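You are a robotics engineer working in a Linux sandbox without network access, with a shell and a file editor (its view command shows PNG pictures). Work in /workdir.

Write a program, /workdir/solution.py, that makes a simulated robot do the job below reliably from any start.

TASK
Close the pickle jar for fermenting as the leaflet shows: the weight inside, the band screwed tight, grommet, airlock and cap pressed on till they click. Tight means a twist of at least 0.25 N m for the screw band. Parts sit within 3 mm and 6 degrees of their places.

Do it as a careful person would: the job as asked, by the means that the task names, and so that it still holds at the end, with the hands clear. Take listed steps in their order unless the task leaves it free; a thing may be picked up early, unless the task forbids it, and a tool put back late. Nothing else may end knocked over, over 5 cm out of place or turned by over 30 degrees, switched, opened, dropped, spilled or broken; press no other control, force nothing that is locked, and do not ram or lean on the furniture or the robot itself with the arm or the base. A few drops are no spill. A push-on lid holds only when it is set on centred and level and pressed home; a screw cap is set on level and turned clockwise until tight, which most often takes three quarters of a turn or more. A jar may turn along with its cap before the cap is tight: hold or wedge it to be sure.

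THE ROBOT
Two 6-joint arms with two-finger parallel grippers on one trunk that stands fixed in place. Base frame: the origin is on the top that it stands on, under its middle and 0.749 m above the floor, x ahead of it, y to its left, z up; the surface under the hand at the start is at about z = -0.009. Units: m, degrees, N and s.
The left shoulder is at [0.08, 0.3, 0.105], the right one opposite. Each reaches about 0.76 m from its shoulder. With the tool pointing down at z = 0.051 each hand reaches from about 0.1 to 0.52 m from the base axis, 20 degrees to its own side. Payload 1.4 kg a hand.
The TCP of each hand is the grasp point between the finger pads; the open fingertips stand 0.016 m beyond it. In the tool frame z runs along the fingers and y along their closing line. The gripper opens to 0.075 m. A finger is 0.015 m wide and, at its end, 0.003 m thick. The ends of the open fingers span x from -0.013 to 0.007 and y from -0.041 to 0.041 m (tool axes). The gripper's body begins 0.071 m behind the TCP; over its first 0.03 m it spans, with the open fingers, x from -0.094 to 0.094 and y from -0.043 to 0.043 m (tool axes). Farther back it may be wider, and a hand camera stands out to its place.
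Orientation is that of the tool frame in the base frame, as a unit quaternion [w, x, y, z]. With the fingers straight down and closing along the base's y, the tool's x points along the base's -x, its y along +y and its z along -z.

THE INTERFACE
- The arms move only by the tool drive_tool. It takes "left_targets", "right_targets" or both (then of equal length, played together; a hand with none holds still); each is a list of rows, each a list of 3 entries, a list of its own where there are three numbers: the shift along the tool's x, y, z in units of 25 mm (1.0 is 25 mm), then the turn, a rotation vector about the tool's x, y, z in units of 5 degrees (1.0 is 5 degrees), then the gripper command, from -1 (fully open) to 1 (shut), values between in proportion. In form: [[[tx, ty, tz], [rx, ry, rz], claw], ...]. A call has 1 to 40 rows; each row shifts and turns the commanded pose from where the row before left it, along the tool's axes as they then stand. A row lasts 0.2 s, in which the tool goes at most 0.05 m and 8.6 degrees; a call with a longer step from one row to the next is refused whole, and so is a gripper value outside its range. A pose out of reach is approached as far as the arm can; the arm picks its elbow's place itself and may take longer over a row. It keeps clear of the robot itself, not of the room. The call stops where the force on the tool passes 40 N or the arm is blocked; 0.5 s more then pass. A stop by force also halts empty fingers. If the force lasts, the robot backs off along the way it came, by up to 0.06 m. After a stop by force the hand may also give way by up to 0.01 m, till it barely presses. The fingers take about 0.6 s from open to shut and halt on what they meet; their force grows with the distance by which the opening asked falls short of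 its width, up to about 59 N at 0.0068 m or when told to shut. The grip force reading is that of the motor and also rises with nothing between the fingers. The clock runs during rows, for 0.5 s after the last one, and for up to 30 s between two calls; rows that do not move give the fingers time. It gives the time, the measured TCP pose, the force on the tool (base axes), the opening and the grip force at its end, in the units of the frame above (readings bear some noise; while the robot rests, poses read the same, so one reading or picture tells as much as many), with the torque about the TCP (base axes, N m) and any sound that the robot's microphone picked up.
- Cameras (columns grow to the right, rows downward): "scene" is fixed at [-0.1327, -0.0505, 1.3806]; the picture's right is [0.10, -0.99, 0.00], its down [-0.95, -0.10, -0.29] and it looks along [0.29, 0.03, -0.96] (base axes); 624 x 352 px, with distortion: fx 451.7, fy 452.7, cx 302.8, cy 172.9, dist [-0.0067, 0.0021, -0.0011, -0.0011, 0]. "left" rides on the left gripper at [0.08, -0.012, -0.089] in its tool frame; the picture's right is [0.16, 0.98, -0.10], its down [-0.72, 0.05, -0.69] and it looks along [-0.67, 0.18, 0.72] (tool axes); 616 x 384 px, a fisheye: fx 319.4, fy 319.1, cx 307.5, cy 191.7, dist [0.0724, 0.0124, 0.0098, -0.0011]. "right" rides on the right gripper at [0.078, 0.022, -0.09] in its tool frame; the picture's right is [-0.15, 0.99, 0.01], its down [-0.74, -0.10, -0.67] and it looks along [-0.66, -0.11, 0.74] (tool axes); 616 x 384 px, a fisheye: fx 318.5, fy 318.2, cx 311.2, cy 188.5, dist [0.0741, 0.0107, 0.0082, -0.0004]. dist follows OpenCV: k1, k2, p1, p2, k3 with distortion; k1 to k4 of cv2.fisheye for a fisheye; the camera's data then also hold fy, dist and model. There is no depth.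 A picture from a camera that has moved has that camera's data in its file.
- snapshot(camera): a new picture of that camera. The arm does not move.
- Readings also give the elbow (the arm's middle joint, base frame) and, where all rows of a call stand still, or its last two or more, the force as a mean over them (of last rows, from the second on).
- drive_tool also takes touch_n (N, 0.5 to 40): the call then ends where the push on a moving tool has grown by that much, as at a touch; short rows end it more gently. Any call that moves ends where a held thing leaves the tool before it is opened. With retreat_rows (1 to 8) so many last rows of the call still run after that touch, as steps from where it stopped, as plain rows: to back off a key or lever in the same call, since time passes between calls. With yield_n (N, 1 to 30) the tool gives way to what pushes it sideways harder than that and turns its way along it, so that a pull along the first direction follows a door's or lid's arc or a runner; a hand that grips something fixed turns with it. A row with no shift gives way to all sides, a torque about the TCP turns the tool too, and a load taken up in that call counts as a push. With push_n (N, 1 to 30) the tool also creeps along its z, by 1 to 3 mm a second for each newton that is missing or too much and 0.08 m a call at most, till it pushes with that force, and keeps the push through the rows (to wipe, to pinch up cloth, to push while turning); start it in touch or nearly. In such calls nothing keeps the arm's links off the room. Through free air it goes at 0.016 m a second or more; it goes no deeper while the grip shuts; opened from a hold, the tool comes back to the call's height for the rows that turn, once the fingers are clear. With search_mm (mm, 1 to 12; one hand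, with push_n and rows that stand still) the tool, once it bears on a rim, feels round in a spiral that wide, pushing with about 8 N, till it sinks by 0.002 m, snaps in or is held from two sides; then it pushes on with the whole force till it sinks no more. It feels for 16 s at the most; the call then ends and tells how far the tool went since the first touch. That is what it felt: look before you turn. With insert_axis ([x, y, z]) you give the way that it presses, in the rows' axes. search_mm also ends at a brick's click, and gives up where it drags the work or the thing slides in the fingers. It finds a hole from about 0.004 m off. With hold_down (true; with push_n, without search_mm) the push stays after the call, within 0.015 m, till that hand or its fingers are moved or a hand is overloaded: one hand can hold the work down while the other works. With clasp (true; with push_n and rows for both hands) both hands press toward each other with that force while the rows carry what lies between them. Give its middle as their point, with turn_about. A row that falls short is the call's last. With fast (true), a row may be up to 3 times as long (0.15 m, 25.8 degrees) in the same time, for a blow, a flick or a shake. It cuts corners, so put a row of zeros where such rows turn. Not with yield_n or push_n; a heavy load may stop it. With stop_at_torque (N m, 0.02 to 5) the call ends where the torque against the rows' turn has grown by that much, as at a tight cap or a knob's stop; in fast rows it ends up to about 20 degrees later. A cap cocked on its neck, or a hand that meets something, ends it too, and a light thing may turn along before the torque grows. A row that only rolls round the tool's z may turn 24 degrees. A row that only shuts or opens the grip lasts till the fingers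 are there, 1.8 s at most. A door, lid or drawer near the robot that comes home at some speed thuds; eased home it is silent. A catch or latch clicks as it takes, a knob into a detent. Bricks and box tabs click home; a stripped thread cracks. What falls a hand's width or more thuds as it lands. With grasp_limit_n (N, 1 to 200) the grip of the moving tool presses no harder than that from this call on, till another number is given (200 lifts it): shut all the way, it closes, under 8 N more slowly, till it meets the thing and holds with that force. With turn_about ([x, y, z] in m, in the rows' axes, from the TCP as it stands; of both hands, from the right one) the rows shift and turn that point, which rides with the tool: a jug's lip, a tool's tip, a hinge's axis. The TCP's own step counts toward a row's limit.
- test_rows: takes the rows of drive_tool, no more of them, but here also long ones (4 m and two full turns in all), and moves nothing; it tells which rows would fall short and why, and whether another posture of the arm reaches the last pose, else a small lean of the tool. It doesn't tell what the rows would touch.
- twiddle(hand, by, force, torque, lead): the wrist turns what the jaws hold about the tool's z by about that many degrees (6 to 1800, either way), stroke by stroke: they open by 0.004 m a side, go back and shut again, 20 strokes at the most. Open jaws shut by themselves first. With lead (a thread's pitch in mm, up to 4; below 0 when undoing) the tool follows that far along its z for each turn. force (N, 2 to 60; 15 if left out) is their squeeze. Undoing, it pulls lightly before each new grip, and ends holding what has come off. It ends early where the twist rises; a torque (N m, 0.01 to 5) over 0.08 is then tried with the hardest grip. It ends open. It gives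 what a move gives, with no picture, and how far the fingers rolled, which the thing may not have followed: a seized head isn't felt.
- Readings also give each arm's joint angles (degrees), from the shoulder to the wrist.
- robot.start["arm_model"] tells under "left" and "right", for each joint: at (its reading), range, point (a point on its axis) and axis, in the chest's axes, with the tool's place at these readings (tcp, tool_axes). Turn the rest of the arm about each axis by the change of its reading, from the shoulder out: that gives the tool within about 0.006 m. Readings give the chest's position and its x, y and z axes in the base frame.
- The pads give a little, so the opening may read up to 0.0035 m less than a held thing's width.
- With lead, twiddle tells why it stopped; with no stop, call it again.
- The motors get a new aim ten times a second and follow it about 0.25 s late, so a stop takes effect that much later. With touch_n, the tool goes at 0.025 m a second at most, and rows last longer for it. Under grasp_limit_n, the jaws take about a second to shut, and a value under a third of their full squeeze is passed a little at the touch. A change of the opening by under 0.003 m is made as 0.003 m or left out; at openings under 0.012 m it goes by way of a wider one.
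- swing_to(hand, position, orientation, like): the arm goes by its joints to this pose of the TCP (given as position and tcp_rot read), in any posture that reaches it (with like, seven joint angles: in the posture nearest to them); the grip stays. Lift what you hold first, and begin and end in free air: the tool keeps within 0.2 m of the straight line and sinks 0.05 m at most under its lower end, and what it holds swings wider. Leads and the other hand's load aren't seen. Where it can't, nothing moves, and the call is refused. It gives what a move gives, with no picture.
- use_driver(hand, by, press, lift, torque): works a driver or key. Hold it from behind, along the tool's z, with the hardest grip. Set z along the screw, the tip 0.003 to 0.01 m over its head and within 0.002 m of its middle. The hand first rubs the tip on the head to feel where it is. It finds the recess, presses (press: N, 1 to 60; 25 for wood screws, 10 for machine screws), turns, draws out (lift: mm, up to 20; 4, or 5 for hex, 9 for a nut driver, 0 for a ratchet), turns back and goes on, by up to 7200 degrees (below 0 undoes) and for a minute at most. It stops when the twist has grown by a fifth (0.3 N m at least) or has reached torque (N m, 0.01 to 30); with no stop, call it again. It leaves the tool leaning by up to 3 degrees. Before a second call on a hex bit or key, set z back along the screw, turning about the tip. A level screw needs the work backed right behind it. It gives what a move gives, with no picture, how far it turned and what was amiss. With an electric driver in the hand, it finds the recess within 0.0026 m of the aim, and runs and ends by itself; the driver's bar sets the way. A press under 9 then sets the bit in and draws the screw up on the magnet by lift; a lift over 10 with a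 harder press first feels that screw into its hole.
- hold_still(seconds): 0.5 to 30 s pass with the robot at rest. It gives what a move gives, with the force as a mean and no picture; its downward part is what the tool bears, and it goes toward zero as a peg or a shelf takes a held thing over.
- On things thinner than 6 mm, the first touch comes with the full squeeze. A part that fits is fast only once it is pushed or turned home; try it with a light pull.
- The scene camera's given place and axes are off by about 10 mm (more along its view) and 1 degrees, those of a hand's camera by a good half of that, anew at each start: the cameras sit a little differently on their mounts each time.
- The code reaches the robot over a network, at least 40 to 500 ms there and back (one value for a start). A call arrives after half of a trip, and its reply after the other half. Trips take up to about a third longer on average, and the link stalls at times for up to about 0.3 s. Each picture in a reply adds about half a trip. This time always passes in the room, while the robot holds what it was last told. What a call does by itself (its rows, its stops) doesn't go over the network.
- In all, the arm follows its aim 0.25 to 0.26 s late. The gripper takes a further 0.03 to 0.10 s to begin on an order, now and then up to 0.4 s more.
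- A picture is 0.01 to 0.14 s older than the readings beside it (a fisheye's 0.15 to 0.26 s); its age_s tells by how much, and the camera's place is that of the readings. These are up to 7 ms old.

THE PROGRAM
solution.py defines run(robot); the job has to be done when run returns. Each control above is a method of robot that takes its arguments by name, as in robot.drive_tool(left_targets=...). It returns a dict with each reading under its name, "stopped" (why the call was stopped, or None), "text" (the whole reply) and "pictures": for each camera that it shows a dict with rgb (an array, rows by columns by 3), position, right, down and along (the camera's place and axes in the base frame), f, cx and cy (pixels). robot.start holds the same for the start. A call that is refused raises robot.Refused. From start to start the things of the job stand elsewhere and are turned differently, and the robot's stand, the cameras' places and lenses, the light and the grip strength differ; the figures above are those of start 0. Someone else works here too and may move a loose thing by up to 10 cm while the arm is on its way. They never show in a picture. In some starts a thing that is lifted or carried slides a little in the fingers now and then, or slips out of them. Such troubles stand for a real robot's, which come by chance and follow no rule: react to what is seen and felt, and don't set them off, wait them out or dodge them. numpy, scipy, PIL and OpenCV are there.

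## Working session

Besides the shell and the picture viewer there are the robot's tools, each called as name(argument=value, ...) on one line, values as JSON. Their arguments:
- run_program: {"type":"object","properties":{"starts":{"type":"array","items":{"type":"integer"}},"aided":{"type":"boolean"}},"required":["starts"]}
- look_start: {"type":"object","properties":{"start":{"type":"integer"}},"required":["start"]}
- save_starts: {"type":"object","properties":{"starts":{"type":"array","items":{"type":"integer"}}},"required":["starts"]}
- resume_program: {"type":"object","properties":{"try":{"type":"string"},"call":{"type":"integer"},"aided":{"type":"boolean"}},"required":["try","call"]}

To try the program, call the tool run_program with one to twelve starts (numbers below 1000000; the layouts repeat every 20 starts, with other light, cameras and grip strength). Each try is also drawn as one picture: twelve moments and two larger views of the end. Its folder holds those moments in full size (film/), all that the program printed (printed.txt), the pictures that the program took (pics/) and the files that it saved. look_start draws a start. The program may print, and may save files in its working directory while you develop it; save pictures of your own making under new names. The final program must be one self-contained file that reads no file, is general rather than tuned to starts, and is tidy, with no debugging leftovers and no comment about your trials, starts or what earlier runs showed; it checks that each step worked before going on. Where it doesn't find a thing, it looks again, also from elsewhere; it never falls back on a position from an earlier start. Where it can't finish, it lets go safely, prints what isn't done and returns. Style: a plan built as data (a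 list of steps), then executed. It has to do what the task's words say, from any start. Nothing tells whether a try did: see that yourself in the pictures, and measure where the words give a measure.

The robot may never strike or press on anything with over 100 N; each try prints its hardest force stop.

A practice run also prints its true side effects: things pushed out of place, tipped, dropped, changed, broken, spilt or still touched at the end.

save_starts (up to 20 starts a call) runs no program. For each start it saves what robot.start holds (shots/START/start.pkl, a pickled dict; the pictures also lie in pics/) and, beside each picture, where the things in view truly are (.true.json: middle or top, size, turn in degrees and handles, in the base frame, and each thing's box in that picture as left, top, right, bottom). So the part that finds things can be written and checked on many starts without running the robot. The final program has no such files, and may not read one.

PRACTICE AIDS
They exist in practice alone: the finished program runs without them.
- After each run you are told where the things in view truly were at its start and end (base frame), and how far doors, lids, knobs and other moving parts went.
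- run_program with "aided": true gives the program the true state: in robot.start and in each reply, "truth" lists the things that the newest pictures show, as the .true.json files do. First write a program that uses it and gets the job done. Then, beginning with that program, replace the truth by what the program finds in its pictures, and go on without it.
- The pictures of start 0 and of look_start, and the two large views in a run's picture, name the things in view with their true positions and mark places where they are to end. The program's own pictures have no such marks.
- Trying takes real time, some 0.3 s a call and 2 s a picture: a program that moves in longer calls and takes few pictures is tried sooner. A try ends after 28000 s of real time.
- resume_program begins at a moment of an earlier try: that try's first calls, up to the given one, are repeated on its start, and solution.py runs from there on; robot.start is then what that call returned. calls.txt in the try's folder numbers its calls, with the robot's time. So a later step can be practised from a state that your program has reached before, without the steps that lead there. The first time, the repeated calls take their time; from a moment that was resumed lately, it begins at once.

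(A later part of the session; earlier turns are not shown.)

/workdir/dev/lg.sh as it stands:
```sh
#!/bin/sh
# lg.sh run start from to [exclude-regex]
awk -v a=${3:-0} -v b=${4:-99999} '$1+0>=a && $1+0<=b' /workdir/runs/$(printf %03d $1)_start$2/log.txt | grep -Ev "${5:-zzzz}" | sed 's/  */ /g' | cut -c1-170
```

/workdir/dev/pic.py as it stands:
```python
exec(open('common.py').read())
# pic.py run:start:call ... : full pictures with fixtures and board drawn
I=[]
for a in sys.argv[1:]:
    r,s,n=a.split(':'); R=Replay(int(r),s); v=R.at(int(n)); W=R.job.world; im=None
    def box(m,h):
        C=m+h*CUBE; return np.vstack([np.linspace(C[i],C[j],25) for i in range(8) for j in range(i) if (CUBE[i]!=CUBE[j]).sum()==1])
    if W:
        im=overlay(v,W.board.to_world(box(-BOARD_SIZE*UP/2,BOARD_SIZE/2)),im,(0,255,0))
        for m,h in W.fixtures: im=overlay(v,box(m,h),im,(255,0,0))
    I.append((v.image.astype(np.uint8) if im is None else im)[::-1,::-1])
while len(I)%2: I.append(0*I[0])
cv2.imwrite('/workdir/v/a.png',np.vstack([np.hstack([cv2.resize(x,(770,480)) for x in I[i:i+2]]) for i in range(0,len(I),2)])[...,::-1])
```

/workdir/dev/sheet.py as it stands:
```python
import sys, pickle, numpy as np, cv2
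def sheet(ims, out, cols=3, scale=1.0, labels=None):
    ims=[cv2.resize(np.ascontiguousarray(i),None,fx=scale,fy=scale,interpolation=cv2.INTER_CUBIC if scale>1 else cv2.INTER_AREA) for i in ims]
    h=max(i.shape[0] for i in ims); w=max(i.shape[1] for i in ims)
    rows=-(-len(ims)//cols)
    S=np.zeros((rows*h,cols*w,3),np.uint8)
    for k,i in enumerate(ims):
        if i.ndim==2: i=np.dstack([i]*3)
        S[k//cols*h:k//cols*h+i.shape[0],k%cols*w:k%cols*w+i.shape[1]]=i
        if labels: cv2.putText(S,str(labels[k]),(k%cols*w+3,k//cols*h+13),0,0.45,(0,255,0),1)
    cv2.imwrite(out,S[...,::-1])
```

run_program(starts=[81,88,92,114,115,117,98,99,102,89,96,83], aided=true)

```text
start 81: the program ran to its end; ended at 1257 s after 652 calls; force stops 0; side effects: none; picture: runs/027_start81/film.png
truly, at the start (base frame, m): pickle jar middle [0.296, 0.099, 0.07], turned 83.0 degrees; glass weight middle [0.449, 0.319, 0.02], turned -75.0 degrees; sealing ring middle [0.273, 0.254, 0.012], turned 104.0 degrees; vented lid middle [0.386, 0.144, 0.013], turned -142.0 degrees; airlock float middle [0.245, -0.146, 0.008], turned 49.0 degrees; screw band middle [0.251, 0.348, 0.018], turned -170.0 degrees; grommet middle [0.183, -0.078, 0.015], turned 115.0 degrees; airlock middle [0.373, 0.004, 0.042], turned -93.0 degrees; airlock cap middle [0.36, -0.094, 0.014], turned 46.0 degrees; pickling board middle [0.328, 0.127, 0.009], turned -93.0 degrees; pickling leaflet middle [0.584, -0.095, 0.126], turned -93.0 degrees
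truly, at the end (base frame, m): pickle jar middle [0.243, 0.041, 0.07], turned 62.0 degrees; vented lid middle [0.243, 0.04, 0.134], turned -176.0 degrees; screw band middle [0.243, 0.041, 0.131], turned -84.0 degrees; grommet middle [0.243, 0.04, 0.139], turned 144.0 degrees; airlock middle [0.243, 0.04, 0.163], turned -87.0 degrees; airlock cap middle [0.243, 0.04, 0.19], turned 77.0 degrees; vinegar cruet middle [0.124, -0.688, 0.065], turned -131.0 degrees; cruet stand middle [0.268, -0.736, 0.008], turned -141.0 degrees; pickling board middle [0.328, 0.126, 0.009], turned -93.0 degrees
50 MESSED airlock float T(274 -67 19) t90
78 Setback: there is no way to stand the airlock cap up.
652 The jar is closed.

start 88: the program ran to its end; ended at 1193 s after 634 calls; force stops 0; side effects: none; picture: runs/027_start88/film.png
truly, at the start (base frame, m): pickle jar middle [0.3, -0.174, 0.07], turned -52.0 degrees; glass weight middle [0.466, 0.162, 0.02], turned -67.0 degrees; sealing ring middle [0.358, 0.24, 0.012], turned 13.0 degrees; vented lid middle [0.411, 0.002, 0.013], turned -54.0 degrees; airlock float middle [0.304, -0.085, 0.023], turned -92.0 degrees; screw band middle [0.262, 0.01, 0.018], turned 33.0 degrees; grommet middle [0.28, 0.064, 0.015], turned -178.0 degrees; airlock middle [0.418, -0.059, 0.042], turned -59.0 degrees; airlock cap middle [0.42, -0.111, 0.014], turned 171.0 degrees; pickling board middle [0.347, 0.05, 0.009], turned -80.0 degrees; pickling leaflet middle [0.638, -0.091, 0.126], turned -81.0 degrees; vinegar cruet middle [0.342, -0.693, 0.065], turned -30.0 degrees
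truly, at the end (base frame, m): pickle jar middle [0.264, 0.132, 0.07], turned -26.0 degrees; vented lid middle [0.264, 0.132, 0.134], turned -34.0 degrees; airlock float middle [0.264, 0.134, 0.172], turned -72.0 degrees; screw band middle [0.264, 0.132, 0.131], turned -165.0 degrees; grommet middle [0.264, 0.132, 0.139], turned -6.0 degrees; airlock middle [0.264, 0.132, 0.163], turned -54.0 degrees; airlock cap middle [0.264, 0.132, 0.19], turned 169.0 degrees; vinegar cruet middle [0.342, -0.693, 0.065], turned -30.0 degrees
51 MESSED grommet T(387 100 19) t90
90 Setback: there is no way to stand the vented lid up.
272 Setback: the hand does not come to rest where it should.
634 The jar is closed.

start 92: the program ran to its end; ended at 1114 s after 633 calls; force stops 0; side effects: none; picture: runs/027_start92/film.png
truly, at the start (base frame, m): pickle jar middle [0.293, -0.085, 0.074], turned -32.0 degrees; glass weight middle [0.44, 0.006, 0.024], turned -130.0 degrees; sealing ring middle [0.221, 0.157, 0.016], turned 90.0 degrees; vented lid middle [0.31, 0.215, 0.002], turned -58.0 degrees; airlock float middle [0.453, -0.086, 0.027], turned 7.0 degrees; screw band middle [0.406, 0.213, 0.016], turned -8.0 degrees; grommet middle [0.203, 0.074, 0.019], turned 35.0 degrees; airlock middle [0.396, -0.169, 0.046], turned -86.0 degrees; airlock cap middle [0.455, -0.13, 0.018], turned 138.0 degrees; pickling leaflet middle [0.614, -0.2, 0.13], turned -87.0 degrees; pickling board middle [0.338, -0.053, 0.013], turned -86.0 degrees
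truly, at the end (base frame, m): pickle jar middle [0.259, -0.03, 0.074], turned -20.0 degrees; glass weight middle [0.259, -0.03, 0.122], turned -140.0 degrees; vented lid middle [0.259, -0.031, 0.138], turned -40.0 degrees; airlock float middle [0.259, -0.032, 0.176], turned 28.0 degrees; screw band middle [0.259, -0.03, 0.135], turned 110.0 degrees; grommet middle [0.259, -0.031, 0.143], turned 1.0 degrees; airlock middle [0.259, -0.031, 0.167], turned -63.0 degrees; airlock cap middle [0.259, -0.031, 0.193], turned 170.0 degrees; vinegar cruet middle [0.247, -0.795, 0.069], turned -87.0 degrees
57 Setback: there is no way to stand the glass weight up.
88 Setback: there is no way to stand the sealing ring up.
484 Setback: the airlock slipped out of the fingers.
633 The jar is closed.

start 114: the program ran to its end; ended at 2669 s after 1237 calls; force stops 0; side effects: none; picture: runs/027_start114/film.png
truly, at the start (base frame, m): pickle jar middle [0.28, 0.072, 0.069], turned 22.0 degrees; glass weight middle [0.278, -0.092, 0.019], turned -42.0 degrees; sealing ring middle [0.432, 0.167, 0.011], turned 12.0 degrees; vented lid middle [0.414, 0.084, 0.012], turned -59.0 degrees; airlock float middle [0.266, -0.21, 0.022], turned -90.0 degrees; screw band middle [0.199, 0.041, 0.017], turned -172.0 degrees; grommet middle [0.164, -0.115, 0.014], turned 41.0 degrees; airlock middle [0.348, -0.124, 0.041], turned -174.0 degrees; airlock cap middle [0.419, -0.194, 0.013], turned -157.0 degrees; pickling leaflet middle [0.59, -0.221, 0.125], turned -87.0 degrees; pickling board middle [0.302, -0.002, 0.008], turned -92.0 degrees
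truly, at the end (base frame, m): pickle jar middle [0.313, 0.036, 0.069], turned 13.0 degrees; vented lid middle [0.313, 0.035, 0.133], turned -173.0 degrees; airlock float middle [0.266, -0.21, 0.022], turned -90.0 degrees; screw band middle [0.313, 0.036, 0.13], turned -29.0 degrees; grommet middle [0.313, 0.035, 0.138], turned 75.0 degrees; airlock middle [0.282, -0.087, 0.023], turned 135.0 degrees; airlock cap middle [0.42, -0.194, 0.013], turned -157.0 degrees
51 MESSED airlock T(349 -64 23) t90
117 Setback: there is no way to stand the sealing ring up.
593 Setback: there is no good grip on the airlock.
682 Setback: there is no good grip on the airlock.
782 Setback: there is no good grip on the airlock.
871 Setback: there is no good grip on the airlock.
958 Setback: there is no good grip on the airlock.
1049 Setback: there is no good grip on the airlock.
1143 Setback: there is no good grip on the airlock.
1236 Setback: there is no good grip on the airlock.
1237 Not done: press the airlock into the grommet; put the float into the airlock; press the cap on the airlock

start 115: the program ran to its end; ended at 1099 s after 658 calls; force stops 0; side effects: none; picture: runs/027_start115/film.png
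truly, at the start (base frame, m): pickle jar middle [0.268, -0.153, 0.07], turned 24.0 degrees; glass weight middle [0.268, 0.187, 0.019], turned 37.0 degrees; sealing ring middle [0.409, 0.017, 0.012], turned -36.0 degrees; vented lid middle [0.383, 0.253, -0.003], turned -25.0 degrees; airlock float middle [0.21, -0.032, 0.023], turned -149.0 degrees; screw band middle [0.422, 0.099, 0.018], turned 69.0 degrees; grommet middle [0.359, -0.094, 0.015], turned 12.0 degrees; airlock middle [0.366, -0.18, 0.041], turned -98.0 degrees; airlock cap middle [0.3, -0.313, -0.001], turned -1.0 degrees; pickling leaflet middle [0.584, -0.229, 0.126], turned -95.0 degrees; pickling board middle [0.334, -0.054, 0.009], turned -98.0 degrees
truly, at the end (base frame, m): pickle jar middle [0.279, 0.05, 0.07], turned 38.0 degrees; glass weight middle [0.28, 0.05, 0.117], turned -61.0 degrees; vented lid middle [0.279, 0.049, 0.133], turned -71.0 degrees; screw band middle [0.279, 0.05, 0.131], turned -96.0 degrees; grommet middle [0.279, 0.049, 0.139], turned 40.0 degrees; airlock middle [0.279, 0.049, 0.163], turned -63.0 degrees; airlock cap middle [0.279, 0.049, 0.189], turned 154.0 degrees; vinegar cruet middle [0.097, -0.749, 0.065], turned -64.0 degrees; rack upright middle [0.401, 0.766, 0.065], turned -98.0 degrees; end cap middle [0.327, 0.776, 0.004], turned -98.0 degrees
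51 Setback: there is no way to stand the glass weight up.
78 Setback: there is no way to stand the screw band up.
658 The jar is closed.

start 117: the program ran to its end; ended at 2017 s after 1118 calls; force stops 0; side effects: none; picture: runs/027_start117/film.png
truly, at the start (base frame, m): pickle jar middle [0.286, -0.033, 0.07], turned -138.0 degrees; glass weight middle [0.325, -0.15, 0.019], turned -6.0 degrees; sealing ring middle [0.235, 0.223, 0.006], turned 113.0 degrees; vented lid middle [0.233, 0.106, 0.012], turned -142.0 degrees; airlock float middle [0.399, -0.058, 0.023], turned 128.0 degrees; screw band middle [0.325, 0.169, 0.018], turned 74.0 degrees; grommet middle [0.438, -0.081, 0.015], turned 3.0 degrees; airlock middle [0.402, -0.155, 0.041], turned -91.0 degrees; airlock cap middle [0.409, -0.261, 0.014], turned -115.0 degrees; pickling leaflet middle [0.617, -0.291, 0.125], turned -92.0 degrees; pickling board middle [0.354, -0.033, 0.009], turned -91.0 degrees
truly, at the end (base frame, m): pickle jar middle [0.283, 0.02, 0.07], turned -143.0 degrees; vented lid middle [0.282, 0.02, 0.139], turned 84.0 degrees; airlock float middle [0.399, -0.058, 0.023], turned 128.0 degrees; screw band middle [0.283, 0.02, 0.131], turned -43.0 degrees; grommet middle [0.282, 0.02, 0.139], turned -104.0 degrees; airlock middle [0.416, -0.008, 0.023], turned 10.0 degrees; airlock cap middle [0.409, -0.26, 0.014], turned -115.0 degrees; rack upright middle [0.38, 0.766, 0.065], turned -91.0 degrees; vinegar cruet middle [0.167, -0.822, 0.065], turned -90.0 degrees
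56 MESSED airlock T(416 -9 23) t90
94 Setback: the airlock is nowhere to be seen.
118 MESSED screw band T(366 144 18) t180
244 Setback: the vented lid slipped out of the fingers.
507 Setback: the grommet slipped out of the fingers.
701 Setback: the grommet did not click.
870 Setback: the grommet did not click.
1061 Setback: the grommet did not click.
1071 Setback: the fingers did not close on the grommet.
1087 Setback: the fingers did not close on the grommet.
1102 Setback: the fingers did not close on the grommet.
1115 Setback: the fingers did not close on the grommet.
1118 Not done: press the grommet into the lid; press the airlock into the grommet; put the float into the airlock; press the cap on the airlock

start 98: the program ran to its end; ended at 1351 s after 721 calls; force stops 0; side effects: none; picture: runs/027_start98/film.png
truly, at the start (base frame, m): pickle jar middle [0.446, 0.125, 0.075], turned -87.0 degrees; glass weight middle [0.275, 0.292, 0.024], turned -139.0 degrees; sealing ring middle [0.281, 0.023, 0.017], turned 162.0 degrees; vented lid middle [0.385, 0.015, 0.017], turned 160.0 degrees; airlock float middle [0.439, 0.05, 0.028], turned 122.0 degrees; screw band middle [0.363, 0.288, 0.023], turned 97.0 degrees; grommet middle [0.272, 0.09, 0.02], turned -118.0 degrees; airlock middle [0.384, -0.061, 0.046], turned -93.0 degrees; airlock cap middle [0.356, -0.172, 0.019], turned -7.0 degrees; pickling leaflet middle [0.588, -0.209, 0.131], turned -96.0 degrees; pickling board middle [0.34, 0.061, 0.014], turned -93.0 degrees
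truly, at the end (base frame, m): pickle jar middle [0.257, 0.155, 0.075], turned -108.0 degrees; glass weight middle [0.257, 0.154, 0.122], turned 155.0 degrees; vented lid middle [0.257, 0.154, 0.138], turned -160.0 degrees; screw band middle [0.257, 0.155, 0.136], turned -147.0 degrees; grommet middle [0.257, 0.154, 0.144], turned -127.0 degrees; airlock middle [0.257, 0.154, 0.167], turned -84.0 degrees; airlock cap middle [0.257, 0.154, 0.194], turned 124.0 degrees; vinegar cruet middle [0.122, -0.735, 0.07], turned -97.0 degrees; cruet stand middle [0.229, -0.809, 0.013], turned -97.0 degrees
58 MESSED grommet T(268 -40 22) t52
113 Setback: there is no way to stand the airlock cap up.
654 Setback: the airlock cap has tipped in the fingers.
721 The jar is closed.

start 99: the program ran to its end; ended at 1363 s after 742 calls; force stops 0; side effects: none; picture: runs/027_start99/film.png
truly, at the start (base frame, m): pickle jar middle [0.193, -0.049, 0.077], turned 5.0 degrees; glass weight middle [0.463, 0.271, 0.026], turned 99.0 degrees; sealing ring middle [0.373, 0.367, 0.004], turned 166.0 degrees; vented lid middle [0.248, 0.291, 0.019], turned 44.0 degrees; airlock float middle [0.18, 0.069, 0.03], turned -148.0 degrees; screw band middle [0.388, 0.037, 0.025], turned -134.0 degrees; grommet middle [0.375, 0.251, 0.022], turned 138.0 degrees; airlock middle [0.334, -0.029, 0.048], turned -103.0 degrees; airlock cap middle [0.274, -0.167, 0.006], turned 168.0 degrees; pickling leaflet middle [0.528, -0.141, 0.132], turned -102.0 degrees; pickling board middle [0.313, 0.1, 0.016], turned -103.0 degrees
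truly, at the end (base frame, m): pickle jar middle [0.227, -0.003, 0.077], turned -5.0 degrees; glass weight middle [0.228, -0.005, 0.124], turned 36.0 degrees; vented lid middle [0.228, -0.003, 0.14], turned 39.0 degrees; screw band middle [0.227, -0.003, 0.138], turned 14.0 degrees; grommet middle [0.228, -0.003, 0.146], turned 85.0 degrees; airlock middle [0.228, -0.003, 0.169], turned 174.0 degrees; airlock cap middle [0.228, -0.003, 0.196], turned 153.0 degrees; cruet stand middle [0.11, -0.71, 0.015], turned -103.0 degrees; vinegar cruet middle [0.0, -0.683, 0.072], turned -137.0 degrees; cruet leaflet middle [0.358, -0.805, 0.132], turned -103.0 degrees; pickling board middle [0.313, 0.1, 0.016], turned -103.0 degrees
54 MESSED airlock float T(396 154 25) t89
82 MESSED vented lid T(392 217 19) t180
204 Setback: the vented lid is not where it was.
221 Setback: the vented lid is not where it was.
742 The jar is closed.

start 102: the program ran to its end; ended at 1026 s after 542 calls; force stops 0; side effects: none; picture: runs/027_start102/film.png
truly, at the start (base frame, m): pickle jar middle [0.35, 0.045, 0.072], turned 6.0 degrees; glass weight middle [0.412, 0.244, 0.021], turned 5.0 degrees; sealing ring middle [0.275, 0.289, 0.014], turned 98.0 degrees; vented lid middle [0.394, 0.34, -0.001], turned 57.0 degrees; airlock float middle [0.323, -0.047, 0.025], turned 68.0 degrees; screw band middle [0.512, 0.127, 0.017], turned 115.0 degrees; grommet middle [0.304, -0.195, 0.002], turned -116.0 degrees; airlock middle [0.402, -0.065, 0.043], turned -94.0 degrees; airlock cap middle [0.458, -0.111, 0.016], turned 108.0 degrees; pickling leaflet middle [0.615, -0.16, 0.127], turned -94.0 degrees; pickling board middle [0.36, 0.058, 0.011], turned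 -94.0 degrees; vinegar cruet middle [0.201, -0.684, 0.067], turned -114.0 degrees
truly, at the end (base frame, m): pickle jar middle [0.276, 0.057, 0.072], turned -12.0 degrees; glass weight middle [0.275, 0.055, 0.119], turned -44.0 degrees; vented lid middle [0.276, 0.056, 0.135], turned -52.0 degrees; screw band middle [0.276, 0.057, 0.133], turned -93.0 degrees; grommet middle [0.276, 0.056, 0.141], turned -139.0 degrees; airlock middle [0.276, 0.056, 0.164], turned -72.0 degrees; airlock cap middle [0.276, 0.056, 0.191], turned 145.0 degrees; vinegar cruet middle [0.201, -0.684, 0.067], turned -114.0 degrees; cruet stand middle [0.292, -0.774, 0.01], turned -94.0 degrees
542 The jar is closed.

start 89: the program ran to its end; ended at 952 s after 512 calls; force stops 0; side effects: none; picture: runs/027_start89/film.png
truly, at the start (base frame, m): pickle jar middle [0.172, 0.171, 0.073], turned 172.0 degrees; glass weight middle [0.372, -0.01, 0.022], turned -153.0 degrees; sealing ring middle [0.232, -0.158, 0.015], turned 113.0 degrees; airlock float middle [0.245, -0.324, 0.011], turned -70.0 degrees; screw band middle [0.326, 0.233, 0.014], turned -114.0 degrees; grommet middle [0.438, 0.072, 0.018], turned 143.0 degrees; airlock middle [0.383, -0.149, 0.044], turned -85.0 degrees; airlock cap middle [0.392, -0.267, 0.017], turned 109.0 degrees; pickling leaflet middle [0.597, -0.243, 0.128], turned -89.0 degrees; pickling board middle [0.323, -0.033, 0.012], turned -85.0 degrees
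truly, at the end (base frame, m): pickle jar middle [0.269, 0.076, 0.073], turned 149.0 degrees; glass weight middle [0.27, 0.075, 0.12], turned 162.0 degrees; vented lid middle [0.269, 0.076, 0.136], turned -105.0 degrees; screw band middle [0.269, 0.076, 0.134], turned 167.0 degrees; grommet middle [0.269, 0.076, 0.142], turned 127.0 degrees; airlock middle [0.269, 0.076, 0.165], turned -47.0 degrees; airlock cap middle [0.269, 0.076, 0.192], turned 162.0 degrees; rack upright middle [0.251, 0.751, 0.068], turned -89.0 degrees; vinegar cruet middle [0.245, -0.801, 0.068], turned -104.0 degrees; rack upright middle [0.25, 0.811, 0.068], turned -89.0 degrees
99 Setback: the glass weight does not sit in its place.
512 The jar is closed.

start 96: the program ran to its end; ended at 951 s after 562 calls; force stops 0; side effects: none; picture: runs/027_start96/film.png
truly, at the start (base frame, m): pickle jar middle [0.388, 0.034, 0.07], turned -152.0 degrees; glass weight middle [0.218, -0.044, 0.019], turned -93.0 degrees; sealing ring middle [0.19, 0.22, 0.012], turned -41.0 degrees; vented lid middle [0.4, 0.151, 0.012], turned 84.0 degrees; airlock float middle [0.278, 0.106, 0.023], turned 92.0 degrees; screw band middle [0.305, 0.305, 0.014], turned -94.0 degrees; grommet middle [0.259, -0.177, 0.015], turned -66.0 degrees; airlock middle [0.408, -0.055, 0.041], turned -79.0 degrees; airlock cap middle [0.431, -0.222, -0.001], turned -17.0 degrees; pickling board middle [0.336, 0.053, 0.009], turned -79.0 degrees; pickling leaflet middle [0.639, -0.077, 0.126], turned -79.0 degrees
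truly, at the end (base frame, m): pickle jar middle [0.255, 0.04, 0.07], turned -170.0 degrees; glass weight middle [0.257, 0.04, 0.117], turned -101.0 degrees; vented lid middle [0.255, 0.039, 0.133], turned 49.0 degrees; airlock float middle [0.255, 0.04, 0.172], turned 141.0 degrees; screw band middle [0.255, 0.04, 0.131], turned 10.0 degrees; grommet middle [0.255, 0.039, 0.139], turned -35.0 degrees; airlock middle [0.255, 0.039, 0.162], turned -52.0 degrees; airlock cap middle [0.255, 0.039, 0.189], turned 25.0 degrees; vinegar cruet middle [0.373, -0.756, 0.065], turned -43.0 degrees; rack upright middle [0.129, 0.828, 0.065], turned -79.0 degrees; rack upright middle [0.192, 0.84, 0.065], turned -79.0 degrees
562 The jar is closed.

start 83: the program ran to its end; ended at 911 s after 535 calls; force stops 0; side effects: none; picture: runs/027_start83/film.png
truly, at the start (base frame, m): pickle jar middle [0.212, 0.128, 0.073], turned -126.0 degrees; glass weight middle [0.439, 0.057, 0.022], turned 24.0 degrees; sealing ring middle [0.416, 0.121, 0.015], turned 28.0 degrees; vented lid middle [0.31, -0.096, 0.015], turned -83.0 degrees; airlock float middle [0.409, -0.086, 0.026], turned -55.0 degrees; screw band middle [0.35, 0.158, 0.021], turned -111.0 degrees; grommet middle [0.216, -0.019, 0.018], turned -179.0 degrees; airlock middle [0.347, -0.177, 0.044], turned -95.0 degrees; airlock cap middle [0.29, -0.267, 0.017], turned -90.0 degrees; pickling leaflet middle [0.55, -0.255, 0.128], turned -97.0 degrees; pickling board middle [0.309, -0.053, 0.012], turned -95.0 degrees
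truly, at the end (base frame, m): pickle jar middle [0.267, 0.072, 0.073], turned -137.0 degrees; glass weight middle [0.268, 0.071, 0.12], turned 20.0 degrees; vented lid middle [0.267, 0.072, 0.136], turned -69.0 degrees; screw band middle [0.267, 0.072, 0.133], turned -76.0 degrees; grommet middle [0.267, 0.072, 0.142], turned -139.0 degrees; airlock middle [0.267, 0.072, 0.165], turned -56.0 degrees; airlock cap middle [0.267, 0.072, 0.192], turned -21.0 degrees; pickling leaflet middle [0.55, -0.255, 0.128], turned -97.0 degrees; vinegar cruet middle [0.093, -0.796, 0.068], turned -98.0 degrees
535 The jar is closed.
```

```bash
cd /workdir/dev; for s in 81 88 92 114 115 117 98 99 102 89 96 83; do echo -n "$s "; grep END ../runs/027_start$s/log.txt | sed 's/  */ /g; s/ t0//g' | cut -d' ' -f6- | cut -c1-230; done; X='^ *[0-9]+ +[lr] n[0-9]|sight |blend|lower \(|grip |watch|twist|weigh|hold|like'; ./lg.sh 27 117 225 300 "$X"; grep -E "INSPECT|LOWERED.*T|heard" ../runs/027_start117/log.txt | awk '$1>300 && $1<710' | sed 's/  */ /g' | cut -c1-140
```

```text
81 jar:(243 41 70) band:(0 0 1) y-84/62 lid:(0 -1 1) ring:(0 -1 0) cap:(0 -1 1) floa:(-2 -3 -0) weig:(0 -2 1) grom:(0 -1 0) airl:(0 -1 1)
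88 jar:(264 132 70) band:(0 0 1) y-165/-26 lid:(0 0 1) ring:(0 0 0) cap:(0 0 1) floa:(0 2 -0) weig:(1 -2 1) grom:(0 0 0) airl:(0 0 1)
92 jar:(259 -30 74) band:(0 0 1) y110/-20 lid:(0 -1 1) ring:(0 -1 0) cap:(0 -1 0) floa:(0 -2 -0) weig:(0 0 1) grom:(0 -1 -0) airl:(0 -1 1)
114 36 69) band:(0 0 1) y-29/13 lid:(0 -1 1) ring:(0 -1 0) cap:(420 -194 13) floa:(266 -210 22) weig:(0 -2 1) grom:(0 -1 0) airl:(282 -87 23) t90
115 jar:(279 50 70) band:(0 0 1) y-96/38 lid:(0 -1 -1) ring:(0 -1 0) cap:(0 -1 0) floa:(-1 0 -0) weig:(1 0 -1) grom:(0 -1 0) airl:(0 -1 1)
117 20 70) band:(0 0 1) y-43/-143 lid:(-1 0 6) t180 ring:(-3 -22 0) cap:(409 -260 14) floa:(399 -58 23) weig:(0 -2 -1) grom:(-1 0 0) airl:(416 -8 23) t90
98 jar:(257 155 75) band:(0 0 1) y-147/-108 lid:(0 -1 -0) ring:(1 -1 0) cap:(0 -1 0) floa:(1 1 -0) weig:(0 -1 -1) grom:(0 -1 -0) airl:(0 -1 -0)
99 jar:(227 -3 77) band:(0 0 1) y14/-5 lid:(1 0 -0) ring:(0 0 0) cap:(1 0 0) floa:(0 2 -0) weig:(1 -2 -1) grom:(1 0 -0) airl:(1 0 -0)
102 jar:(276 57 72) band:(0 0 1) y-93/-12 lid:(0 -1 -0) ring:(-1 -1 0) cap:(0 -1 0) floa:(-1 0 -0) weig:(-1 -2 -1) grom:(0 -1 -0) airl:(0 -1 -0)
89 jar:(269 76 73) band:(0 0 1) y167/149 lid:(0 0 -0) ring:(0 0 0) cap:(0 0 0) floa:(-1 0 -0) weig:(1 -1 -1) grom:(0 0 -0) airl:(0 0 -0)
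96 jar:(255 40 70) band:(0 0 1) y10/-170 lid:(0 -1 -1) ring:(0 -1 0) cap:(0 -1 0) floa:(0 0 -0) weig:(2 0 -1) grom:(0 -1 0) airl:(0 -1 -1)
83 jar:(267 72 73) band:(0 0 0) y-76/-137 lid:(0 0 -0) ring:(0 -1 -1) cap:(0 0 0) floa:(2 1 -0) weig:(1 -1 -1) grom:(0 0 -0) airl:(0 0 -0)
 227 note vented lid True s0.60 (230 105 14) t0.2 T(233 106 12) t0
 237 LOWERED -1.1 
 244 ! drive_tool {'stopped': 'stopped in row 14 (right hand): the held thing left the tool; the commanded pose is now the measured one', 'heard': 'thud'}
 244 PRINT Setback: the vented lid slipped out of the fingers.
 244 recover
 244 present
 244 find
 250 note vented lid False s0.19 (181 -63 -2) t179.4 T(232 107 41) t0
 264 note vented lid False s0.12 (181 -63 -2) t179.5 T(232 107 41) t0
 276 take
 278 note vented lid True s0.55 (182 -63 -7) t1.2 T(232 107 41) t0
 292 SEAT vented lid own mid(3.9 -4.9 31.5) t0.3 T(6 -4 34) t179
 297 SEAT vented lid own mid(-0.1 -0.1 14.4) t0.3 T(2 1 17) t178
 298 SEAT vented lid side mid(2.1 1.1 10.7) t0.3 T(2 1 17) t178
 315 LOWERED -1.1 T(-1 0 6) t180
 324 INSPECT vented lid True me(-0.2 -0.1 0.4) t0.6 T(0 0 6) t180
 349 LOWERED -7.7 T(258 145 101) t56
 395 LOWERED 10.7 T(1 1 17) t0 y148/-137
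 404 LOWERED 0.5 T(0 0 7) t0 y148/-137
 487 INSPECT screw band True me(0.1 1.0 1.0) t0.3 T(0 0 1) t0 y-42/-141
 532 LOWERED -0.8 T(423 -207 15) t9
 572 LOWERED 3.9 T(-1 0 5) t2
 578 LOWERED 3.2 T(-1 0 5) t4
 596 LOWERED -12.6 T(0 0 0) t0
 606 LOWERED 2.5 T(0 0 4) t8
 617 LOWERED 2.5 T(0 1 4) t8
 625 LOWERED 4.6 T(0 -1 5) t7
 637 LOWERED 2.5 T(0 0 4) t8
 646 LOWERED 5.5 T(1 2 6) t7
 658 LOWERED -0.0 T(0 0 1) t7
 672 LOWERED -9.6 T(0 0 0) t0
```

```bash
cd /workdir/dev && cat t18.py cr.py | head -40; ./lg.sh 27 117 262 290 'sight|blend|lower'; python pic.py 27:117:250 27:117:278 27:117:298 27:117:324
```

```text
exec(open('common.py').read())
I=[]
for a in sys.argv[1:]:
    r,s,*ns=a.split(':'); R=Replay(int(r),s)
    for n in ns:
        v=R.at(int(n)); J=R.job; W=J.world; J.look=lambda a:v; got=[]; note=W.note; W.note=lambda part,pose,*a:(got.append(pose),note(part,pose,*a))[1]
        p=min(W.poses,key=lambda p:norm(W.poses[p].at(p.grip.height)-v.arm.tool.at(.056)))
        try: J.examine(v.arm,p)
        except Setback: pass
        im=crop(v,p.shape.edges(v,got[-1])[0],260,pad=50); cv2.putText(im,f"{n} s{got[-1].support:.2f} t{angle_between(got[-1].axis,UP)/DEG:.0f}/{v.T[NAMES.get(p.name,p.name)]['tilt']}",(2,12),0,.45,(0,255,0),1); I.append(im)
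sheet(I,'/workdir/v/a.png',6)
import sys,pickle,cv2,glob,numpy as np
from sheet import sheet
# cr.py run:start:lo-hi[:label] ...
I=[]
for a in sys.argv[1:]:
    r,s,rg,*lab=a.split(':'); lo,hi=map(int,rg.split('-'))
    for n,l,j in pickle.load(open(glob.glob(f'/workdir/runs/{int(r):03d}_start{s}/crops.pkl')[0],'rb')):
        if lo<=n<=hi and (not lab or lab[0] in l): I.append(cv2.imdecode(j,1)[...,::-1])
sheet(I,'/workdir/v/a.png',min(7,len(I))); print(len(I))
 263 r n3 (164 -87 62) e(0.6 -0.1 1.2) F(-1 0 2) Mz0.00 w74.9 T(232 107 41) t0
 263 watch right True q(66 105 -117 34 0 6) d0.19
 264 note vented lid False s0.12 (181 -63 -2) t179.5 T(232 107 41) t0
 265 r n28 (338 -318 285) e(-0.7 0.4 -0.9) F(-0 -0 -2) Mz0.01 w0.0 T(232 107 41) t0
 267 r n11 (280 -128 285) e(1.5 -0.0 0.4) F(0 1 -0) Mz-0.03 w0.0 T(232 107 41) t0
 269 r n17 (241 -279 207) e(0.2 0.4 0.2) F(0 1 -0) Mz-0.04 w0.0 T(232 107 41) t0
 271 r n9 (203 -169 209) e(-1.4 0.5 -0.1) F(-0 0 -0) Mz-0.04 w0.0 T(232 107 41) t0
 273 r n18 (319 -196 289) e(0.1 -0.2 -0.1) F(0 -0 1) Mz-0.01 w0.0 T(232 107 41) t0
 275 r n28 (212 -451 265) e(-0.4 -0.6 -0.2) F(0 -0 -0) Mz-0.02 w0.0 T(232 107 41) t0
 276 take
 276 grip left cost 6.7 q(-77 62 -81 18 27 -91) pitch 28
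 276 grip right cost 6.0 q(72 96 -123 46 -21 54) pitch 28
 277 r n26 (154 -70 53) e(-2.0 0.1 1.2) F(-0 -0 1) Mz0.00 w74.2 T(232 107 41) t0
 278 note vented lid True s0.55 (182 -63 -7) t1.2 T(232 107 41) t0
 278 weigh -6.6 -> (180.4 -63.5 -9.3)
 278 grip right cost 6.9 q(72 96 -122 45 -20 54) pitch 26
 279 r n5 (173 -66 22) e(0.6 -0.6 1.3) F(-0 0 2) Mz-0.03 w74.2 T(232 107 41) t0
 280 r n3 (173 -66 20) e(0.8 -0.9 0.2) F(-1 -3 -0) Mz-0.02 w74.2 T(232 107 41) t0
 281 r n5 (176 -65 14) e(1.1 -0.8 1.7) F(-1 0 1) Mz-0.03 w74.2 T(232 107 41) t0
 282 r n3 (176 -65 14) e(1.1 -0.8 1.7) F(-1 -0 1) Mz-0.06 w74.2 T(232 107 41) t0
 283 r n3 (175 -65 12) e(0.7 -1.0 0.5) F(-1 0 2) Mz-0.08 w73.9 T(232 107 41) t0
 284 r n3 (175 -65 12) e(-0.4 -0.8 -0.1) F(0 1 2) Mz-0.01 w74.2 T(232 107 41) t0
 285 r n3 (175 -64 13) e(-0.6 -0.4 -0.5) F(-1 -2 -1) Mz-0.04 w74.2 T(232 107 41) t0
 286 r n2 (176 -63 13) e(-0.2 0.5 0.2) F(-0 -0 0) Mz0.02 w51.8 T(182 -61 -3) t180
 287 r n2 (176 -63 13) e(-0.2 0.5 0.2) F(-0 0 1) Mz-0.02 w51.6 T(182 -61 -3) t180
 288 r n5 (177 -63 25) e(1.2 -0.2 -1.8) F(-0 0 -2) Mz-0.01 w51.6 T(183 -60 9) t180
 289 r n4 (177 -63 41) e(0.9 -0.3 -2.2) F(0 0 -2) Mz0.01 w51.6 T(183 -60 25) t180
 290 hold vented lid (0.6 0.3 0.1) ax(-24.0 -0.4)
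```

View /workdir/v/a.png

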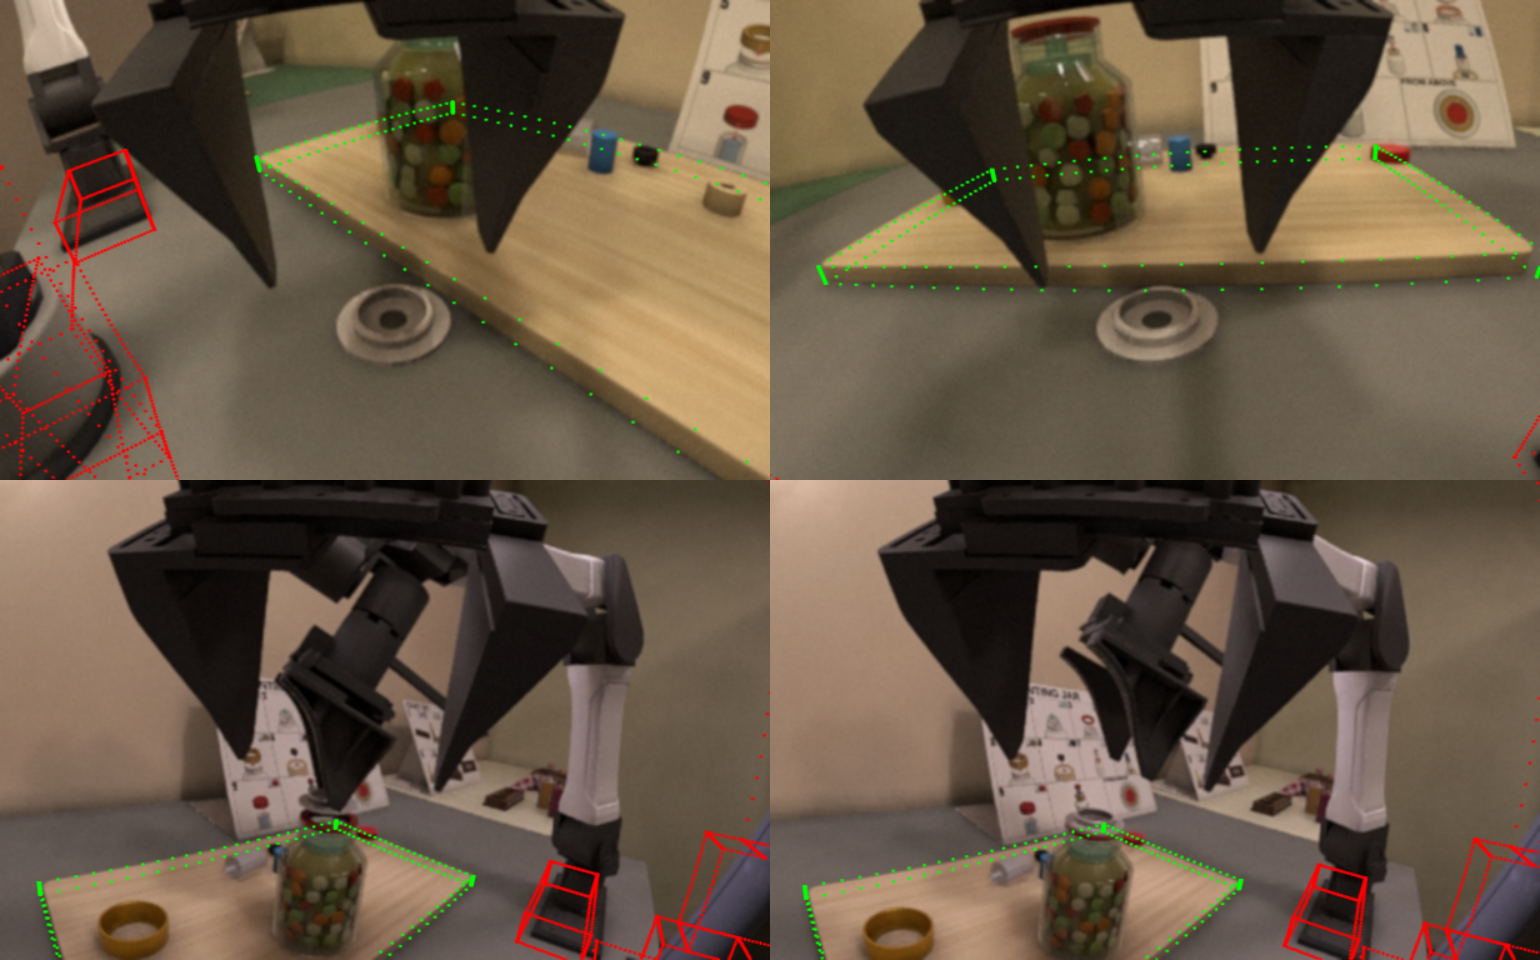

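```bash
cd /workdir/dev && sed -n '/^class Turned/,/^def sight/p' ../src/s2_vision.py; cat t_twin.py
```

```text
class Turned:
    """A body of revolution. Its sections, rims and walls are made of (radius, height) pairs."""

    def __init__(self, sections, rims, walls):
        self.sections, self.rims, self.walls = sections, rims, walls
        corners = np.vstack([*sections, rims, *walls])
        self.radius, self.height = corners.max(0)
        self.middle = (corners[:, 1].min() + self.height) / 2
        self.toppling = np.arctan2(corners[corners[:, 1] < corners[:, 1].min() + MM, 0].max(), self.middle)
        self.solid = np.zeros((2000, 450), np.uint8)
        for section in sections:
            cv2.fillPoly(self.solid, [np.round(section * 1e4 + [0, 10]).astype(np.int32)], 1)
        self.solid = cv2.erode(self.solid, np.ones((5, 5), np.uint8))
        outer = corners[cv2.convexHull(np.vstack([corners, corners * [-1, 1]]).astype(np.float32),
                                       returnPoints=False).ravel() % len(corners)]
        self.hull = np.vstack([radius * heading(np.arange(16) * np.pi / 8) + height * UP
                               for radius, height in np.unique(outer, axis=0)])
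        inner = np.argwhere(self.solid)
        heights, radii = (inner[np.linspace(0, len(inner) - 1, 60).astype(int)] - [10, 0]).T * 1e-4
        self.core = along(radii, heading(np.arange(60) * 2.4)) + along(heights, UP)

    @classmethod
    def from_millimetres(cls, section, rims, walls):
        return cls([np.array(section) * MM], np.array(rims) * MM, np.reshape(walls, (-1, 2, 2)) * MM)

    def distance(self, points):
        """Signed distance to the cylinders that enclose the body's pieces."""
        across = np.stack([norm(points[..., :2]), points[..., 2]], -1)
        bounds = [(piece[:, 1].min(), *piece.max(0)) for piece in [*self.sections, *self.walls]]
        return np.min([box_distance(across - [0, (low + high) / 2], [radius, (high - low) / 2])
                       for low, radius, high in bounds], 0)

    def hidden(self, points, eye):
        way = points[:, None] + unit(eye - points)[:, None] * np.arange(0.5, 70, 0.8)[:, None] * MM
        rows = np.clip(way[..., 2] * 1e4 + 10.5, 0, 1999).astype(int)
        columns = np.minimum(np.hypot(way[..., 0], way[..., 1]) * 1e4 + 0.5, 449).astype(int)
        return self.solid[rows, columns].any(1)

    def edges(self, view, pose):
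        """Points and tangents, a few pixels apart, on the rims and outlines that the view can see."""
        eye = pose.to_own(view.eye)
        step = 3 * min(view.pixel_size(pose.at(np.array([0, self.height]))))
        points, tangents = [], []
        for radius, height in self.rims:
            angles = np.linspace(0, 2 * np.pi, int(np.clip(2 * np.pi * radius / step, 8, 150)), endpoint=False)
            points.append(radius * heading(angles) + height * UP)
            tangents.append(heading(angles + np.pi / 2))
        for (r0, z0), (r1, z1) in self.walls:
            grazing = (r0 + (r1 - r0) * (eye[2] - z0) / (z1 - z0)) / (norm(eye * FLAT) + 1e-9)
            count = max(1, int(np.hypot(r1 - r0, z1 - z0) / step))
            share = (np.arange(count) + 0.5)[:, None] / count
            for side in (1, -1) if abs(grazing) < 1 else ():
                out = heading(bearing(eye) + side * np.arccos(grazing))
                run = (r1 - r0) * out + (z1 - z0) * UP
                points.append(r0 * out + z0 * UP + share * run)
                tangents.append(unit(run) + 0 * share)
        points, tangents = np.vstack(points), np.vstack(tangents)
        shown = ~self.hidden(points, eye)
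        return pose.to_world(points[shown]), tangents[shown] @ pose.axes.T


def tally(view, shape, pose):
    """For each edge point of a shape: how well a view shows it, how well it could, its weight and its direction.

    Points that fall on the same pixels share one weight.
    """
    pixels, normals = view.trace(*shape.edges(view, pose))
    weights = 1 / np.maximum(0, 1 - cdist(pixels, pixels) / 3).sum(1)
    return (weights * view.agreement(pixels, normals), weights * sample(view.clear, pixels), weights,
            np.exp(2j * bearing(normals)))


def support(views, shape, pose):
    """The share of a shape's unhidden edges that the pictures show, less what one direction alone adds."""
    found, shown, weights, directions = zip(*(tally(view, shape, pose) for view in views))
    total = 1 + sum(max(s.sum(), 0.3 * w.sum()) for s, w in zip(shown, weights))
    share = sum(map(np.sum, found)) / total
    return share - sum(abs((f - share * s) @ d) for f, s, d in zip(found, shown, directions)) / total


def extent(views, shape, pose):
    """How many of a shape's edge points the pictures could show."""
    return sum(tally(view, shape, pose)[1].sum() for view in views)


def evidence(views, shape, pose):
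    """How many of the pictures' edge points a shape explains, less a share of those that it expects."""
    return sum(tally(view, shape, pose)[0].sum() for view in views) - 0.35 * extent(views, shape, pose)


def hollowness(views, shape, pose):
    """How much darker than its edge the middle of a shape's foot is; views count by how squarely they face it."""
    circles = pose.to_world(along([[0.4], [0.85]], shape.radius * heading(np.arange(24) * np.pi / 12)))
    return sum((np.diff(sample(view.tones, view.project(circles))[..., 2].mean(1))[0] - 0.05)
               * min(0, unit(pose.to_own(view.eye))[2]) ** 2 for view in views if view.sees(circles).min() > 0.9)


def fit(views, shape, guess, shift=0.01, tilt=4 * DEG, reaches=(4, 3, 2, 2, 2), pivot=0.0):
    """Pulls a shape onto the edges in the pictures.

    It may stray from the guess by about shift and tilt (one number, or one for each of its own
    axes), turning about the point at height pivot on its axis.
    """
    own = np.kron(np.eye(2), guess.axes)
    prior = own @ np.diag(np.r_[np.ones(3) * shift, np.ones(3) * tilt] ** -2.0) @ own.T
    pose = guess
    for reach in reaches:
        centre = pose.at(pivot)
        stiffness = prior.copy()
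        pull = prior @ np.r_[guess.at(pivot) - centre, turn_vector(guess.axes @ pose.axes.T)]
        for view in views:
            points, tangents = shape.edges(view, pose)
            pixels, normals = view.trace(points, tangents)
            offsets, weights = view.nearest_edges(pixels, normals, reach)
            weights = weights / (1 + (offsets / (0.3 * reach)) ** 2)
            slide = dot(view.project(points + 1e-5 * np.eye(3)[:, None]) - pixels, normals).T / 1e-5
            rates = np.hstack([slide, np.cross(points - centre, slide)])
            stiffness += rates.T @ (rates * weights[:, None])
            pull += rates.T @ (weights * offsets)
        step = np.linalg.solve(stiffness, pull)
        axes = turn(step[3:]) @ pose.axes
        pose = Pose(centre + step[:3] - pivot * axes[:, 2], axes)
    return Pose(pose.place, pose.axes, support(views, shape, pose), np.linalg.inv(stiffness))


def best_shifts(views, shape, pose, shifts, count=3):
    """The few distinct shifts of a pose at which its edges agree best with the pictures."""
    scores, total, marks = np.zeros(len(shifts)), 1, []
    for view in views:
        points, tangents = (values[::2 + len(values) // 300] for values in shape.edges(view, pose))
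        normals = view.trace(points, tangents)[1]
        scores += view.agreement(view.project(points + shifts[:, None]), normals, soft=True).sum(1)
        total += len(points)
        marks.append(view.project(pose.place + shifts))
    marks, found = np.hstack(marks), []
    while len(found) < count and scores.max() > -np.inf:
        best = scores.argmax()
        found.append(Pose(pose.place + shifts[best], pose.axes, scores[best] / total))
        scores[norm(marks - marks[best]) < 4] = -np.inf
    return found


def best_of(poses):
    return max(poses, key=lambda pose: pose.support)


def scatter(direction, lengthwise, across=0.0):
    """The covariance of an error that has one size along a direction and another across it."""
    return across ** 2 * np.eye(3) + (lengthwise ** 2 - across ** 2) * np.outer(direction, direction)


def depth_doubt(view, shape, point):
    """The covariance of a place that is judged by how large a shape looks in one view."""
    return scatter(unit(point - view.eye), 0.25 * MM * norm(point - view.eye) / shape.radius) + scatter(UP, MM, 0.1 * MM)


def sight(view, shape, guesses, reach, tilt, pivot):
exec(open('common.py').read())
import re
def one(d):
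    R=Replay(d); out=[]
    notes={int(m[1]):(m[2],np.array(m[3].split(),float)) for m in re.finditer(r'^ *(\d+) +note (.*?) True s\S+ \((.*?)\)',open(d+'/log.txt').read(),re.M)}
    for L in R.looks:
        if L['caller']!='examine' or L['n'] not in notes: continue
        p=BY[notes[L['n']][0]]
        v=R.at(L); J=R.job; W=J.world
        if p not in W.poses: continue
        J.look=lambda a:v; got=[]; note=W.note; W.note=lambda part,pose,*a:(got.append(pose),note(part,pose,*a))[1]
        try: J.examine(v.arm,p)
        except Setback: pass
        pose=got[-1]; t=v.T[NAMES.get(p.name,p.name)]
        out.append((p.name,R.name,L['n'],round(angle_between(pose.axis,UP)/DEG),t['tilt'],round(pose.support,2),(pose.at(p.shape.middle)*1e3-notes[L['n']][1]).round(1),'closed' if pose.axis@(v.eye-pose.place)>0 else 'open'))
    return out
O=sum(pmap(one,rundirs(*map(int,sys.argv[1:]))),[])
print(len(O))
for o in O:
    if abs(o[3]-o[4])>4 or o[4]>45 or norm(o[6])>2 : print(*o)
```

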